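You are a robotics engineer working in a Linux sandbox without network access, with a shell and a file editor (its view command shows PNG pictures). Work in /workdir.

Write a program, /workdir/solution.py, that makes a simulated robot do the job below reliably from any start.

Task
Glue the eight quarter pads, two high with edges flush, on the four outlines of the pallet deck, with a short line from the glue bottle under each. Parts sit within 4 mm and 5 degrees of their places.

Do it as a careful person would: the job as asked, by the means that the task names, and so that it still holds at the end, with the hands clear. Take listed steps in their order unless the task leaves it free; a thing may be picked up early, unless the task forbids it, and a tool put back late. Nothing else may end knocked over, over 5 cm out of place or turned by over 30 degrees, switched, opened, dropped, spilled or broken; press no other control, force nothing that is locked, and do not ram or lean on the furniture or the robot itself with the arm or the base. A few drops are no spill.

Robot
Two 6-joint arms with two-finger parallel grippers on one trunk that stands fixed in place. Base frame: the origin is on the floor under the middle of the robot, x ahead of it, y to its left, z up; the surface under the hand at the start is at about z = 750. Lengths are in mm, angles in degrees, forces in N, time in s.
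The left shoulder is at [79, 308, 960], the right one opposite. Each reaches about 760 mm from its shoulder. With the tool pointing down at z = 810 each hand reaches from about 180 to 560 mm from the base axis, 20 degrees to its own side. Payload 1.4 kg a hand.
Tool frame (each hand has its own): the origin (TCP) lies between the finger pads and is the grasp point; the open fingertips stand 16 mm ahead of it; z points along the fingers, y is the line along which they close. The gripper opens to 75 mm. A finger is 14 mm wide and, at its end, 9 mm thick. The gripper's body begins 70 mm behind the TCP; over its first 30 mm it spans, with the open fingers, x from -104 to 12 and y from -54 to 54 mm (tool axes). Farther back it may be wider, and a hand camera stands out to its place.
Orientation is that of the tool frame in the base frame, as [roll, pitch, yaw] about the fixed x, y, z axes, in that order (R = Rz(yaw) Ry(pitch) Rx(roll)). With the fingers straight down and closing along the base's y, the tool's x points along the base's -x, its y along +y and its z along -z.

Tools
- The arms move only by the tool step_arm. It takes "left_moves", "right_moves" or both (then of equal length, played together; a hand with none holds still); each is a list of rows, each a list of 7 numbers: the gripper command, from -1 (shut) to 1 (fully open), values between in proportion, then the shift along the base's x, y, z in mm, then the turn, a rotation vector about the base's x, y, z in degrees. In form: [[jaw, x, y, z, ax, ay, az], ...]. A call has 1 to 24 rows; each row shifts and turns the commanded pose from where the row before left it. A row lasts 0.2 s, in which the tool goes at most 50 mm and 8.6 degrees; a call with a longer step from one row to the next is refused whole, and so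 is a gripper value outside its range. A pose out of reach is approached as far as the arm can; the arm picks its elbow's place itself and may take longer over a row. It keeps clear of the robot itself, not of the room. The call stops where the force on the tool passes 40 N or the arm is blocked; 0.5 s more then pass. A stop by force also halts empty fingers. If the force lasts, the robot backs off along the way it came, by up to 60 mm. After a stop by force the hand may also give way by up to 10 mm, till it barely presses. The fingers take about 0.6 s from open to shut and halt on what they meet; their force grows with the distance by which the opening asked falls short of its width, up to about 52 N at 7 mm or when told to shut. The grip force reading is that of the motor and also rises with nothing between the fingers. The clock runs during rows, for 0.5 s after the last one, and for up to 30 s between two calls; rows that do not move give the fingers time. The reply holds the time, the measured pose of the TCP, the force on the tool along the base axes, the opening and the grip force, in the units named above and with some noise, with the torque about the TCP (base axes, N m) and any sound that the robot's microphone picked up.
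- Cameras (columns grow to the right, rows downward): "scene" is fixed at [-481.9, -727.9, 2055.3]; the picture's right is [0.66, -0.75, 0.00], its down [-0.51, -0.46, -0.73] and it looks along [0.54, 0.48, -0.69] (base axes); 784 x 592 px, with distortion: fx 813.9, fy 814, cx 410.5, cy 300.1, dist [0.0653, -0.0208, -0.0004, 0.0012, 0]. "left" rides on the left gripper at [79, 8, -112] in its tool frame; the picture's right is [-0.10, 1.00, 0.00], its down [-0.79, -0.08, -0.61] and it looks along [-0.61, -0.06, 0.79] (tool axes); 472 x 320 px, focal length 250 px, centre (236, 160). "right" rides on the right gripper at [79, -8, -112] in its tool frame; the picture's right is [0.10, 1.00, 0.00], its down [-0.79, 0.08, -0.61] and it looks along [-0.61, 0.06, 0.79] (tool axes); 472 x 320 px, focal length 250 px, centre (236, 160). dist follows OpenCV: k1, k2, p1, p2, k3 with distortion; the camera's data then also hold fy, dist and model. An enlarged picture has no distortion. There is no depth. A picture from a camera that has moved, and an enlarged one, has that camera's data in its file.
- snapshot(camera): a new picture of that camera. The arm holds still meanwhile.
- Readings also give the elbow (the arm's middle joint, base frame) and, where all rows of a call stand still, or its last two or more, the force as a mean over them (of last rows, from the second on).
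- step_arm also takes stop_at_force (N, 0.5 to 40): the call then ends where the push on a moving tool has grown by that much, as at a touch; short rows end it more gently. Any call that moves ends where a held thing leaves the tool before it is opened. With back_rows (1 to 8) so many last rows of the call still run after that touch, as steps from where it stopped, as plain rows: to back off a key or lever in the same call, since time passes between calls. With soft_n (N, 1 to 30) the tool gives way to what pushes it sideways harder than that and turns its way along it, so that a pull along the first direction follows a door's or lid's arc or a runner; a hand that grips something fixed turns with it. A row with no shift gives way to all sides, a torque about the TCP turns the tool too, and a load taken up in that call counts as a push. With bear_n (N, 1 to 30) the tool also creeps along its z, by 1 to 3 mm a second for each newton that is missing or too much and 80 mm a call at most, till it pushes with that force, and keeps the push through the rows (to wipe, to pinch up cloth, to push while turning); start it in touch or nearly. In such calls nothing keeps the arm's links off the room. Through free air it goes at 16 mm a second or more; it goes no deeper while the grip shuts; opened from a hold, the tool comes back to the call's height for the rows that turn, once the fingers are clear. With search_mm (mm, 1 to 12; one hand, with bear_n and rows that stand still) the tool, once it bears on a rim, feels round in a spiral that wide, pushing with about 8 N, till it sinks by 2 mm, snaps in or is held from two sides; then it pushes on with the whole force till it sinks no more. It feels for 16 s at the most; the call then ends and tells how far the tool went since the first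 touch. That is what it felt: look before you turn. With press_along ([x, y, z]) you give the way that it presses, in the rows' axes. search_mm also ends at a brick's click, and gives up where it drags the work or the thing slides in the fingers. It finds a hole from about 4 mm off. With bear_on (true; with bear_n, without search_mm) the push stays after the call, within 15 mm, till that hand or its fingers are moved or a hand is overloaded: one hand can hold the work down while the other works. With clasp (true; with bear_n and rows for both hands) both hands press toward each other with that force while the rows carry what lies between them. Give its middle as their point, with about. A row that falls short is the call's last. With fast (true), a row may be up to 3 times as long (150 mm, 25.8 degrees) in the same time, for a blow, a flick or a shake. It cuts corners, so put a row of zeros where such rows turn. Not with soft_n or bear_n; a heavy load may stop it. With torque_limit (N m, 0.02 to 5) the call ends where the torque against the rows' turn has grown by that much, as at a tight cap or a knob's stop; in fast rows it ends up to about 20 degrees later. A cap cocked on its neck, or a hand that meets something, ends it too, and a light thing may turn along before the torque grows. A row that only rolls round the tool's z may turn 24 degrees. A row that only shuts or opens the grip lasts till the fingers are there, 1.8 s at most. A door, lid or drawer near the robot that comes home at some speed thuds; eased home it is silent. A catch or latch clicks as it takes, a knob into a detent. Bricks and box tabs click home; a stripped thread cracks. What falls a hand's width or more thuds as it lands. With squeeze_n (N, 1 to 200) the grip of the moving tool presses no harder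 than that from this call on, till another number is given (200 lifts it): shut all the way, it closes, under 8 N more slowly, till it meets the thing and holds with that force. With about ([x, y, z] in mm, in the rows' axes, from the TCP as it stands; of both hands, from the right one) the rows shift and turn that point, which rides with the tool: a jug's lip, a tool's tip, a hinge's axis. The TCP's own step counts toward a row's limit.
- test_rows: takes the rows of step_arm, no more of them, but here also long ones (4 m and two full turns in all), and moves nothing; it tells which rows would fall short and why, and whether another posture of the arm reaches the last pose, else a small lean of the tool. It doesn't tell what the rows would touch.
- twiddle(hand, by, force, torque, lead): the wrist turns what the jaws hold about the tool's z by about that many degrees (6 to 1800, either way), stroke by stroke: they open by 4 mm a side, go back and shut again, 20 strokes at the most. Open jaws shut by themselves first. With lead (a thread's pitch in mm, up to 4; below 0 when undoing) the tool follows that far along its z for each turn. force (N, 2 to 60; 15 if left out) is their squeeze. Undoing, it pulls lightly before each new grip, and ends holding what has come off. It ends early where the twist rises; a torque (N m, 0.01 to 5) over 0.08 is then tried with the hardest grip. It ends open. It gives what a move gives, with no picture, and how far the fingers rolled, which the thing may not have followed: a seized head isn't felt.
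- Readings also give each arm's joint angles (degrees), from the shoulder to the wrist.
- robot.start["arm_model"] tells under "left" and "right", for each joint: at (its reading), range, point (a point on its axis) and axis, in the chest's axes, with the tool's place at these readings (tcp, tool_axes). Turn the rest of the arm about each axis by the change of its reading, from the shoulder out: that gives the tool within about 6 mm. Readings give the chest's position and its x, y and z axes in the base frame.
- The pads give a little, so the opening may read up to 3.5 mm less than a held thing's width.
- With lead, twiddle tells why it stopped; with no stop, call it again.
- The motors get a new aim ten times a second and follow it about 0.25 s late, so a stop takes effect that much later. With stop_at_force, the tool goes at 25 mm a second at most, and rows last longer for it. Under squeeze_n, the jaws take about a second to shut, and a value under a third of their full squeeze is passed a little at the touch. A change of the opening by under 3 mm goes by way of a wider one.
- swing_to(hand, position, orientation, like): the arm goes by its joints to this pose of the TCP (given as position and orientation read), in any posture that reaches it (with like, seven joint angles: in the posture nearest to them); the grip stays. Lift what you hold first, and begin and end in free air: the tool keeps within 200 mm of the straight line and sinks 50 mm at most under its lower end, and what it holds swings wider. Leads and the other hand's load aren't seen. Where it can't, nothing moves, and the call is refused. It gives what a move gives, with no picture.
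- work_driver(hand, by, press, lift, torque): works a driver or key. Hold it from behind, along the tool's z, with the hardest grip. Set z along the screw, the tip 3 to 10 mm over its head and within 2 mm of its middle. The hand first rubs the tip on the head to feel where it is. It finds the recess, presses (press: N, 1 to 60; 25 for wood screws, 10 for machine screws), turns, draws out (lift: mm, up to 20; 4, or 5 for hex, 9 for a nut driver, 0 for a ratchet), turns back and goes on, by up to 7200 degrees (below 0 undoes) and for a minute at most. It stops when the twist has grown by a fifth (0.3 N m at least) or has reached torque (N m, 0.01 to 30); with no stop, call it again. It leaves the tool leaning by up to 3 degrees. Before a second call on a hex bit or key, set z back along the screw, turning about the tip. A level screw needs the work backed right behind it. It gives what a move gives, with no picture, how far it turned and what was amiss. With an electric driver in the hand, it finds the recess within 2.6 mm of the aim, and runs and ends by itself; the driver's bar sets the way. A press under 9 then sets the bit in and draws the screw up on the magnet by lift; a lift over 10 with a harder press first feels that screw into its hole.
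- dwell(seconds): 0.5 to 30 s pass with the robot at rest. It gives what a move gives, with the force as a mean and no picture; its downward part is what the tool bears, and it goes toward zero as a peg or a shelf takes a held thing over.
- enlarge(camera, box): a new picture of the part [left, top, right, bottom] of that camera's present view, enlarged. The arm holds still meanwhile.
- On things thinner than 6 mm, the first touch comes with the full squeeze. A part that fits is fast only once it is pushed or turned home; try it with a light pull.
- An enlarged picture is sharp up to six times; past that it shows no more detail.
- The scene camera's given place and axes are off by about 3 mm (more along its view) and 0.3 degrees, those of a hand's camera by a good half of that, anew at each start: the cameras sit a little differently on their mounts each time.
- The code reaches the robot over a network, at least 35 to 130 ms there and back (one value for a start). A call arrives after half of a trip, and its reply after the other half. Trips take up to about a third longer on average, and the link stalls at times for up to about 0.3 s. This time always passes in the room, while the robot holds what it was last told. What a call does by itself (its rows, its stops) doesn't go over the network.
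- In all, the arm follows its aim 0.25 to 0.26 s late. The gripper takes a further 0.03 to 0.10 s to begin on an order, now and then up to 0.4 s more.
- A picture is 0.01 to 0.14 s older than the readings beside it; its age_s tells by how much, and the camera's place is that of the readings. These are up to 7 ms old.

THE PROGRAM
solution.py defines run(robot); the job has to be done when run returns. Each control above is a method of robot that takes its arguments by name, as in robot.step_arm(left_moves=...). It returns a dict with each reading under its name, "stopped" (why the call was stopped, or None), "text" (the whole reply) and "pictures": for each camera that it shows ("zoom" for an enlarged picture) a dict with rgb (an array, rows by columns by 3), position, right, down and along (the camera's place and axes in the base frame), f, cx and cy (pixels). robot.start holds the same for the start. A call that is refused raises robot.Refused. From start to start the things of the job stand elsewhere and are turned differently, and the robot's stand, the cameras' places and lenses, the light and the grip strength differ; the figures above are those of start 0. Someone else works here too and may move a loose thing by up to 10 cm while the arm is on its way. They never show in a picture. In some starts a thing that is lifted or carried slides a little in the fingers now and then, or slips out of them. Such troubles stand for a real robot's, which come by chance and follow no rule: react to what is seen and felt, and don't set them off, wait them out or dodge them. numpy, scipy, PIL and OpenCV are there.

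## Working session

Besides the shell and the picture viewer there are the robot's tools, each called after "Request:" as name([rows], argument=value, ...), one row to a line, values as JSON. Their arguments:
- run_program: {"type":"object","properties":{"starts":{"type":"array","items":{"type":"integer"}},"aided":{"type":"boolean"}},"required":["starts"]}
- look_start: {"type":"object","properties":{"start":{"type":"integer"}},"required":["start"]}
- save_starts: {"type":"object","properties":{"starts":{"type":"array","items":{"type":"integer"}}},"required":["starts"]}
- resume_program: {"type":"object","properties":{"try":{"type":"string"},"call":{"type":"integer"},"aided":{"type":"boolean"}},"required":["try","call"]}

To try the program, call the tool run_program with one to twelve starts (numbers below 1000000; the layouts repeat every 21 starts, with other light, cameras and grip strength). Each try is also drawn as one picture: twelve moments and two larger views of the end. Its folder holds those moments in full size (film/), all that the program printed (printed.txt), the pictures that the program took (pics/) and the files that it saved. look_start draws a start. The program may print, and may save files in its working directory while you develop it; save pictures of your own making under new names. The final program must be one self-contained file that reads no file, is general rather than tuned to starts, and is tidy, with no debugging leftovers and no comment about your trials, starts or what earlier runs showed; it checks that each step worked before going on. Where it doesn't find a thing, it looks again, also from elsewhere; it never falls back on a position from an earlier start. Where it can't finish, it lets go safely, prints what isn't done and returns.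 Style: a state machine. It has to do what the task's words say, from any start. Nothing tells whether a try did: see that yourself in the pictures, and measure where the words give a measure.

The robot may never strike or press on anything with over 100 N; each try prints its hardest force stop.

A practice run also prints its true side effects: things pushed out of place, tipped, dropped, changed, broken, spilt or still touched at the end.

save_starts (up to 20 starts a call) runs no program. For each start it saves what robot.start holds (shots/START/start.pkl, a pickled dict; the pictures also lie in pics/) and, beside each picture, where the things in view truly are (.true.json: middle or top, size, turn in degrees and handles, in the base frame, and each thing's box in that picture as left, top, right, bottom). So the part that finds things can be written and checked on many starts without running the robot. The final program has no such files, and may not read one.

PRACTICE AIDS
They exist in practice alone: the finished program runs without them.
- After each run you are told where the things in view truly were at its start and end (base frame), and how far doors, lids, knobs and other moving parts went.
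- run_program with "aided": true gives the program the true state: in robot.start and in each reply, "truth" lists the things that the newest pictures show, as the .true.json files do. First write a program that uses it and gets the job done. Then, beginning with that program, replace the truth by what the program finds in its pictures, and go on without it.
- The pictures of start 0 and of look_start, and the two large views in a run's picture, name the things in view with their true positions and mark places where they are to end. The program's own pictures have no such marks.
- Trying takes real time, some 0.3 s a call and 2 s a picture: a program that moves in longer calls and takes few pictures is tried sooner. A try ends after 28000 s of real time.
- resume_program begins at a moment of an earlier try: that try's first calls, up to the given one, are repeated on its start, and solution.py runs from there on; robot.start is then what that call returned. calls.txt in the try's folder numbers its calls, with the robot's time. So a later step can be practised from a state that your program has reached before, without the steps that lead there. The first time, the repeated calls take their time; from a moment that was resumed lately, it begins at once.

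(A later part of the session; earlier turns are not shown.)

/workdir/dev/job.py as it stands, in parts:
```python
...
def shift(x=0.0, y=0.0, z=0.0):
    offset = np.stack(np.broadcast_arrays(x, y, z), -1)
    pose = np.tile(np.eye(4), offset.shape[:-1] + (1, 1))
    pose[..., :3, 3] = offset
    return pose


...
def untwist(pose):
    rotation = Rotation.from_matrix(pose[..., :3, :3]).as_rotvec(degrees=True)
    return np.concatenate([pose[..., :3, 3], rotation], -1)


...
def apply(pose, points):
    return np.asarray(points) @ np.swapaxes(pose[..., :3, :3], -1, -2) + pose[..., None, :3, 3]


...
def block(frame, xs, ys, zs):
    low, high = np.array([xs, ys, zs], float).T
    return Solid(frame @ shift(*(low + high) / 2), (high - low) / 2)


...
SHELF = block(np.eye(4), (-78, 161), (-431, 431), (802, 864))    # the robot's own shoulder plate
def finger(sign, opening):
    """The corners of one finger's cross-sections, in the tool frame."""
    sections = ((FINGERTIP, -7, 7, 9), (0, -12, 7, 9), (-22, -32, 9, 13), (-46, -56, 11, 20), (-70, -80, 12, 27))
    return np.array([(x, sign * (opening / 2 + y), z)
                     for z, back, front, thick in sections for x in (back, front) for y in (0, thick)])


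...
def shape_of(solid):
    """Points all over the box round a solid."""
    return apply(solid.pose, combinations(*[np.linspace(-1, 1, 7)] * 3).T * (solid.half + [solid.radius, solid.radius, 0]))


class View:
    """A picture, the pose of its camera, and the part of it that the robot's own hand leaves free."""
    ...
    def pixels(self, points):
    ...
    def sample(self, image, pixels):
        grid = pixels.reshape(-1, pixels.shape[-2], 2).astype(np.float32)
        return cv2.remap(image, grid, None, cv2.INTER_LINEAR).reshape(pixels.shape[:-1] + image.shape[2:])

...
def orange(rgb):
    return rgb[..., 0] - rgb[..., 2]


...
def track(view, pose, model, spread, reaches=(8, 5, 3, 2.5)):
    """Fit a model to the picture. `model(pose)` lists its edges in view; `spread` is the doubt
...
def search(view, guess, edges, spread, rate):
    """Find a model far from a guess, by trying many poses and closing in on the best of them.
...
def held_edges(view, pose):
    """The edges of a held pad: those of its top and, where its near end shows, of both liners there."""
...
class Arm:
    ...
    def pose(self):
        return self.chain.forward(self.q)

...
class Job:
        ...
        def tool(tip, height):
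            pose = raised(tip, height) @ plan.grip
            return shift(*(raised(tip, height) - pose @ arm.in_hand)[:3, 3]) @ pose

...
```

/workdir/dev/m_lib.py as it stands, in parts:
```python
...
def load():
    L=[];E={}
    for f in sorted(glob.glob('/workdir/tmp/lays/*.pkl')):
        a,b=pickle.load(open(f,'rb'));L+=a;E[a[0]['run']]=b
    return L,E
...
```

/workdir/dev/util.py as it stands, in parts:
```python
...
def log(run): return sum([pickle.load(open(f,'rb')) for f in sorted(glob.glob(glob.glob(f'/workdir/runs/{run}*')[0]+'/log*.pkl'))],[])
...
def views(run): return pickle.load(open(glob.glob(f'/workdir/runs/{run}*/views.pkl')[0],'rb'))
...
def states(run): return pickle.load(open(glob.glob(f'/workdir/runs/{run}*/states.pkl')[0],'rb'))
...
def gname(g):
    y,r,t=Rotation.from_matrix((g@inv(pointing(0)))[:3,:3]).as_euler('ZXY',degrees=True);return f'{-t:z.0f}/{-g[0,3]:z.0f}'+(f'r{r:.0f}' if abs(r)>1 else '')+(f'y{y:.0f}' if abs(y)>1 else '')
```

Request:
resume_program(try="028_start43", call=111, aided=true)

```text
start 43: the program ran to its end; ended at 267 s after 29 calls; force stops 0; side effects: pl pad8 is still touched; picture: runs/030_start43/film.png
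truly, at the start (base frame, mm): quarter pad middle [310.0, -164.0, 765.0], turned -19.0 degrees; quarter pad middle [299.0, 409.0, 765.0], turned -85.0 degrees; quarter pad middle [423.0, -177.0, 765.0], turned -88.0 degrees; quarter pad middle [377.0, 374.0, 765.0], turned -86.0 degrees; quarter pad middle [534.0, -126.0, 765.0], turned -118.0 degrees; quarter pad middle [619.0, 269.0, 765.0], turned -87.0 degrees; quarter pad middle [637.0, -94.0, 765.0], turned 86.0 degrees; quarter pad middle [497.0, 416.0, 765.0], turned 115.0 degrees; short wall middle [314.0, 655.0, 808.0], turned -90.0 degrees; short wall middle [347.0, 655.0, 808.0], turned -90.0 degrees; white divider middle [380.0, 655.0, 800.0], turned -90.0 degrees; long wall middle [413.0, 655.0, 808.0], turned -90.0 degrees; corner protector middle [445.0, -452.0, 830.0], turned 10.0 degrees; long wall middle [446.0, 655.0, 808.0], turned -90.0 degrees; foam-tipped glue bottle middle [595.0, 30.0, 839.0], turned -90.0 degrees; pallet deck middle [415.0, 120.0, 765.0], turned -90.0 degrees
truly, at the end (base frame, mm): quarter pad middle [310.0, -164.0, 765.0], turned -19.0 degrees; quarter pad middle [299.0, 409.0, 765.0], turned -85.0 degrees; quarter pad middle [423.0, -177.0, 765.0], turned -88.0 degrees; quarter pad middle [377.0, 374.0, 765.0], turned -86.0 degrees; quarter pad middle [534.0, -126.0, 765.0], turned -118.0 degrees; quarter pad middle [619.0, 269.0, 765.0], turned -87.0 degrees; quarter pad middle [637.0, -94.0, 765.0], turned 86.0 degrees; quarter pad middle [476.0, 206.0, 789.0], turned 90.0 degrees; pallet deck middle [416.0, 120.0, 767.0], turned -90.0 degrees; foam-tipped glue bottle middle [594.0, 30.0, 839.0], turned -90.0 degrees; corner protector middle [445.0, -452.0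, 830.0], turned 10.0 degrees; leaflet middle [860.0, 198.0, 883.0], turned -103.0 degrees; skew-cut single-ply offcut middle [572.0, -642.0, 925.0], turned 51.0 degrees; long wall middle [446.0, 655.0, 808.0], turned -90.0 degrees
hover 241.6 [('quarter pad', [480.0, 206.0, 794.0], 1), ('pallet deck', [416.0, 121.0, 765.0], 0)] [0.7, 0.5, -0.4]
down 242.9 [('quarter pad', [477.0, 206.0, 788.0], 0), ('pallet deck', [416.0, 121.0, 765.0], 0)] [-5.1, 1.4, 1.5]
up after 0 (from 242.9) 244.2 [('quarter pad', [478.0, 206.0, 790.0], 1), ('pallet deck', [416.0, 121.0, 765.0], 0)] [3.0, -2.1, -2.4]
down 245.5 [('quarter pad', [477.0, 206.0, 788.0], 0), ('pallet deck', [416.0, 121.0, 765.0], 0)] [-4.8, 1.5, 2.2]
up after 1 (from 247.2) 248.4 [('quarter pad', [478.0, 206.0, 789.0], 0), ('pallet deck', [416.0, 121.0, 765.0], 0)] [4.0, -0.7, -1.4]
down 249.8 [('quarter pad', [478.0, 206.0, 789.0], 0), ('pallet deck', [416.0, 121.0, 765.0], 0)] [-2.4, 1.5, 2.4]
up after 2 (from 252.5) 253.7 [('quarter pad', [478.0, 206.0, 791.0], 1), ('pallet deck', [416.0, 121.0, 765.0], 0)] [2.8, -1.2, -3.1]
down 255.0 [('quarter pad', [477.0, 206.0, 788.0], 0), ('pallet deck', [416.0, 121.0, 765.0], 0)] [-3.9, 0.4, 4.1]
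up after 3 (from 258.7) 259.9 [('quarter pad', [478.0, 206.0, 792.0], 1), ('pallet deck', [416.0, 121.0, 765.0], 0)] [3.3, -1.5, -2.3]
down 261.2 [('quarter pad', [476.0, 206.0, 788.0], 0), ('pallet deck', [416.0, 121.0, 765.0], 0)] [-4.5, 1.4, 1.6]
up after 4 (from 265.9) 267.1 [('quarter pad', [476.0, 206.0, 789.0], 0), ('pallet deck', [416.0, 120.0, 767.0], 0)] [1.7, -2.0, -3.2]
cpu 1 time 267
```

```bash
cd /workdir/dev; cp -r ../src ../tmp/src_028; cat > g1.py <<'E'
from util import *
import os
out=[]
for d in sorted(glob.glob('/workdir/runs/02[78]_start*')):
    run=os.path.basename(d);L=log(run);VS=views(run);S=states(run)
    T=open(d+'/trace.txt').read().split('\n');slid={int(l.split('#')[1].split()[0]) for l in T if 'SLID' in l}
    ks=sorted(S)
    for i,v in VS.items():
        k=max(k for k in ks if k<i)
        if S[k][0]=='lay' and v['holding']=='pad':
            nxt=[j for j in sorted(VS) if j>i and VS[j]['holding']=='pad' and S[max(k for k in ks if k<j)][0]=='lay']
            p=L[i][2]['pictures'][v['hand']]
            out.append(dict(run=run,i=i,lay=k,d=v,pic={a:(np.asarray(b,np.uint8) if a=='rgb' else b) for a,b in p.items()},slid=i in slid,after=VS[nxt[0]]['in_hand'] if i in slid and nxt else None))
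pickle.dump(out,open('/workdir/tmp/looks.pkl','wb'));print(len(out))
for o in out:
    if o['slid'] and o['after'] is not None:
        t=o['d']['tool'];print(o['run'],o['i'],gname(inv(o['d']['in_hand'])),'slide in pad frame',untwist(inv(o['d']['in_hand'])@o['after']).round(1))
E
python g1.py
```

```text
763
028_start46 102 1/1 slide in pad frame [ 0.  -0.1 -4.7 -0.1  0.3 -0.2]
028_start46 172 11/1 slide in pad frame [ 0.   0.  -6.4 -0.   0.6 -0. ]
028_start46 362 0/0 slide in pad frame [-0.   0.  -5.7 -0.1 -0.1  0.1]
028_start47 495 37/2 slide in pad frame [ 1.   0.2  0.9  0.1 -2.4 -0.1]
028_start48 155 10/1 slide in pad frame [-0.1  0.  -3.1  0.   0.8  0.1]
028_start48 404 10/0 slide in pad frame [-0.2 -0.  -3.4  0.1  0.6  0.1]
028_start48 409 11/0 slide in pad frame [ 0.2 -0.1 -9.4 -0.1 -0.6  0. ]
028_start50 119 35/1 slide in pad frame [  2.7   0.  -11.3   0.1   0.7   0.4]
028_start50 137 35/4 slide in pad frame [-0.2 -0.1 -6.6  0.2  0.1  0.1]
028_start55 181 0/0 slide in pad frame [ 0.   0.  -4.7 -0.1 -0.1 -0.1]
028_start55 190 0/0 slide in pad frame [ 0.1 -0.  -5.3 -0.   0.  -0. ]
028_start55 358 0/1 slide in pad frame [ 0.1 -0.1 -6.  -0.   0.4 -0. ]
028_start55 394 10/1 slide in pad frame [-0.1 -0.1 -7.   0.   1.  -0.2]
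028_start55 461 10/-1 slide in pad frame [ 0.3  0.  -8.6 -0.  -0.7  0. ]
028_start55 466 9/0 slide in pad frame [ 0.4 -0.1 -9.1 -0.1 -1.6 -0.1]
```

```bash
cd /workdir/dev; cat > g2.py <<'E'
from util import *
O=pickle.load(open('/workdir/tmp/looks.pkl','rb'))
def mk(o):
    d=o['d'];body=shape_of(block(np.eye(4),(-104,12),(-54,54),(-100,-70)))
    v=View(o['pic'],d['camera'],[apply(d['tool'],body),shape_of(SHELF)],[apply(d['tool'],finger(s,d['opening'])) for s in (-1,1)]);v.tool=d['tool'];return v
SL=np.arange(-3,18.1,.5)
def profile(v,pose,gap=1.5,sat=.5):
    e=held_edges(v,pose);image=cv2.GaussianBlur(v.rgb,(0,0),.7);poses=pose@shift(z=-SL)
    at=v.pixels(apply(poses,e.points));along=v.pixels(apply(poses,e.points+e.along))-at
    across=along[...,::-1]*[gap,-gap]/(norm(along,axis=-1,keepdims=True)+1e-9)
    across*=np.sign(((v.pixels(apply(pose,e.points+e.outward))-v.pixels(apply(pose,e.points)))*across[0]).sum(-1,keepdims=True))
    a,b=v.sample(image,at-across),v.sample(image,at+across)
    tinted=np.clip((orange(a)/(a[...,0]+8)-.25)/.15,0,1)
    return (tinted*np.tanh(norm(np.log((b+8)/(a+8)),axis=-1)/sat)).mean(1)
if __name__=='__main__':
  for gap,sat in ((1.5,.5),(1.5,.25),(1.0,.25),(1.0,.5)):
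    res=[]
    for o in O:
        v=mk(o);p=profile(v,v.tool@o['d']['in_hand'],gap,sat);k=p.argmax();res.append((SL[k],p[k]-p[np.abs(SL)<=1].max(),p[k]))
    res=np.array(res);sl=np.array([o['slid'] for o in O])
    print(gap,sat,'hist',np.histogram(res[~sl,0],[-4,-2.2,-1.2,-.7,.7,1.2,2.2,4,30])[0])
    print('  slid',[(r[0],round(r[1],2)) for r in res[sl].tolist()])
    print('  others',[(o['run'][-2:],o['i'],r[0],round(r[1],2)) for o,r in zip(O,res.tolist()) if not o['slid'] and abs(r[0])>2.2])
E
python g2.py
```

```text
1.5 0.5 hist [  0   7  95 603  17  13   3  10]
  slid [(4.5, 0.43), (2.5, 0.06), (5.5, 0.38), (-0.5, 0.0), (3.0, 0.15), (4.0, 0.3), (6.5, 0.6), (9.5, 0.34), (6.5, 0.45), (4.0, 0.38), (4.5, 0.34), (5.5, 0.44), (7.0, 0.55), (6.0, 0.43), (8.5, 0.41)]
  others [('50', 616, 2.5, 0.1), ('50', 634, 2.5, 0.01), ('50', 640, 2.5, 0.02), ('54', 116, 7.0, 0.27), ('54', 118, 6.5, 0.31), ('54', 129, 6.5, 0.3), ('54', 142, 6.5, 0.33), ('54', 147, 6.5, 0.33), ('54', 158, 5.5, 0.31), ('54', 167, 5.5, 0.29), ('54', 177, 5.5, 0.3), ('54', 186, 5.5, 0.29), ('54', 197, 6.0, 0.26)]
1.5 0.25 hist [  0  12 107 559  34  22   4  10]
  slid [(4.5, 0.39), (2.5, 0.06), (5.5, 0.35), (-1.0, 0.0), (3.0, 0.13), (4.0, 0.25), (6.5, 0.58), (9.5, 0.35), (6.5, 0.43), (4.0, 0.34), (4.5, 0.3), (5.5, 0.39), (7.0, 0.52), (6.0, 0.4), (8.5, 0.43)]
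  others [('47', 183, 2.5, 0.01), ('47', 477, 2.5, 0.01), ('50', 616, 3.0, 0.07), ('50', 640, 2.5, 0.01), ('54', 116, 7.5, 0.2), ('54', 118, 7.0, 0.27), ('54', 129, 7.5, 0.26), ('54', 142, 7.0, 0.28), ('54', 147, 7.0, 0.27), ('54', 158, 5.0, 0.26), ('54', 167, 5.5, 0.24), ('54', 177, 5.5, 0.24), ('54', 186, 6.0, 0.24), ('54', 197, 6.5, 0.22)]
1.0 0.25 hist [  0  11  71 586  50  16   3  11]
  slid [(4.5, 0.37), (2.5, 0.1), (5.5, 0.39), (-0.5, 0.0), (3.5, 0.16), (4.0, 0.32), (6.5, 0.63), (9.5, 0.33), (6.5, 0.47), (4.5, 0.43), (4.5, 0.4), (5.5, 0.43), (7.0, 0.55), (6.0, 0.48), (8.5, 0.45)]
  others [('50', 616, 3.0, 0.13), ('50', 634, 2.5, 0.02), ('50', 640, 2.5, 0.03), ('50', 688, 4.5, 0.01), ('54', 116, 7.0, 0.26), ('54', 118, 7.0, 0.3), ('54', 129, 7.0, 0.29), ('54', 142, 6.5, 0.34), ('54', 147, 6.5, 0.34), ('54', 158, 6.0, 0.32), ('54', 167, 6.0, 0.32), ('54', 177, 6.0, 0.31), ('54', 186, 6.0, 0.28), ('54', 197, 6.5, 0.23)]
1.0 0.5 hist [  0   2  72 633  18   9   4  10]
  slid [(4.5, 0.38), (2.0, 0.11), (5.5, 0.41), (-0.5, 0.0), (3.0, 0.18), (4.0, 0.35), (6.5, 0.61), (10.5, 0.31), (6.5, 0.44), (4.5, 0.42), (4.5, 0.4), (5.5, 0.43), (7.0, 0.52), (6.0, 0.46), (8.5, 0.38)]
  others [('50', 616, 2.5, 0.15), ('50', 634, 2.5, 0.05), ('50', 640, 2.5, 0.06), ('50', 646, 2.5, 0.06), ('54', 116, 6.5, 0.32), ('54', 118, 6.5, 0.33), ('54', 129, 6.5, 0.32), ('54', 142, 6.0, 0.38), ('54', 147, 6.0, 0.38), ('54', 158, 6.0, 0.36), ('54', 167, 6.0, 0.36), ('54', 177, 6.0, 0.35), ('54', 186, 6.0, 0.32), ('54', 197, 6.0, 0.25)]
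```

```bash
cd /workdir/dev; cat > g3.py <<'E'
from g2 import *
E=[];t0=time.time()
for n,o in enumerate(O):
    if o['run'][-2:]=='54' and o['i']<200: continue
    if not(o['slid'] or n%3==0): continue
    v=mk(o);pose=v.tool@o['d']['in_hand'];p=profile(v,pose,1.0,.5);s=SL[p.argmax()]
    g=pose@shift(z=-s)
    a,score=search(v,g,held_edges(v,g),(1.5,0.3,1.5,0.1,1.2,0.2),cardboard_rim)
    f=track(v,a,lambda pose:[held_edges(v,pose)],(1.5,0.5,1.5,0.3,1.0,0.3),(3,2.5,2))
    f2=track(v,g,lambda pose:[held_edges(v,pose)],(1.0,0.3,1.0,0.1,0.6,0.2),(3,2.5,2))
    e=[untwist(inv(pose)@x) for x in (a,f.pose,f2.pose)]
    if o['slid']: print(o['run'][-2:],o['i'],'gauge',untwist(inv(o['d']['in_hand'])@o['after'])[[0,1,2,4]].round(1),*[x[[0,1,2,4]].round(1) for x in e],round(score,2),f.found,f.shown)
    else: E.append(e)
E=np.array(E);print(E.mean(0),E.std(0),np.percentile(np.abs(E),98,axis=0),sep='\n');print(time.time()-t0)
E
python g3.py
```

```text
46 102 gauge [ 0.  -0.1 -4.7  0.3] [ 0.4 -0.1 -5.  -0.3] [-0.  -0.1 -5.1  0. ] [-0.1 -0.  -4.9  0.1] 0.92 58 92
46 172 gauge [ 0.   0.  -6.4  0.6] [-0.6 -0.  -1.8  0.4] [-0.2 -0.1 -2.   0.1] [-0.1 -0.1 -2.1 -0. ] 0.8 53 92
46 362 gauge [-0.   0.  -5.7 -0.1] [-0.1 -0.  -5.5 -0.1] [-0.1  0.1 -5.7 -0.1] [-0.1  0.1 -5.7 -0.1] 0.79 38 92
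47 495 gauge [ 1.   0.2  0.9 -2.4] [ 2.5  0.2  0.5 -2. ] [ 1.4  0.2  0.9 -2.4] [ 0.3  0.2  0.9 -2. ] 0.92 69 92
48 155 gauge [-0.1  0.  -3.1  0.8] [ 0.8 -0.3 -3.4  0.7] [ 0.4 -0.1 -3.2  0.4] [ 0.4 -0.  -3.2  0.4] 0.83 52 92
48 404 gauge [-0.2 -0.  -3.4  0.6] [ 1.   0.2 -4.   0.5] [ 0.3  0.2 -3.8  0.3] [ 0.3  0.1 -3.8  0.3] 0.87 64 92
48 409 gauge [ 0.2 -0.1 -9.4 -0.6] [ 0.5  0.1 -6.6 -0.2] [ 0.8  0.2 -7.3 -0.8] [ 0.3  0.  -6.8 -0.5] 0.85 59 92
50 119 gauge [  2.7   0.  -11.3   0.7] [  3.3  -0.  -10.4  -0. ] [  2.1  -0.2 -10.8   0.5] [ -0.   -0.1 -11.   -0.3] 0.85 72 92
50 137 gauge [-0.2 -0.1 -6.6  0.1] [-0.   0.1 -6.4  0.2] [-0.  -0.2 -6.7  0.2] [ 0.1 -0.2 -6.7  0.1] 0.82 23 92
55 181 gauge [ 0.   0.  -4.7 -0.1] [ 0.2 -0.1 -4.6 -0.1] [-0.2  0.1 -4.3  0.1] [-0.2  0.1 -4.3  0.1] 0.87 47 92
55 190 gauge [ 0.1 -0.  -5.3  0. ] [ 0.1  0.1 -4.8 -0.1] [ 0.   0.1 -5.3  0. ] [-0.  0. -5.  0.] 0.81 31 92
55 358 gauge [ 0.1 -0.1 -6.   0.4] [ 0.4 -0.  -5.6  0.4] [-0.   0.1 -5.5  0.6] [ 0.1  0.1 -5.4  0.2] 0.89 46 92
55 394 gauge [-0.1 -0.1 -7.   1. ] [ 0.4  0.2 -7.4  0.7] [ 0.3  0.  -7.3  0.5] [ 0.3 -0.  -7.2  0.4] 0.91 48 92
55 461 gauge [ 0.3  0.  -8.6 -0.7] [ 1.1 -0.1 -6.7 -0.5] [ 0.6  0.  -6.3 -0.9] [ 0.1 -0.  -6.2 -0.3] 0.81 43 92
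55 466 gauge [ 0.4 -0.1 -9.1 -1.6] [-2.   0.2 -7.8 -1. ] [-0.5  0.4 -7.7 -1. ] [-0.6  0.2 -8.7 -0.1] 0.7 36 92
[[ 0.21  0.03 -0.05 -0.   -0.01 -0.01]
 [-0.19  0.01  0.12  0.01  0.09 -0.  ]
 [-0.16  0.01  0.13  0.    0.06  0.  ]]
[[0.66 0.1  0.56 0.03 0.43 0.08]
 [0.58 0.1  0.49 0.04 0.65 0.11]
 [0.39 0.07 0.43 0.   0.35 0.04]]
[[1.76 0.22 1.57 0.07 1.05 0.17]
 [1.7  0.25 1.62 0.09 1.9  0.25]
 [1.1  0.15 1.13 0.01 1.08 0.11]]
142.0889573097229
```

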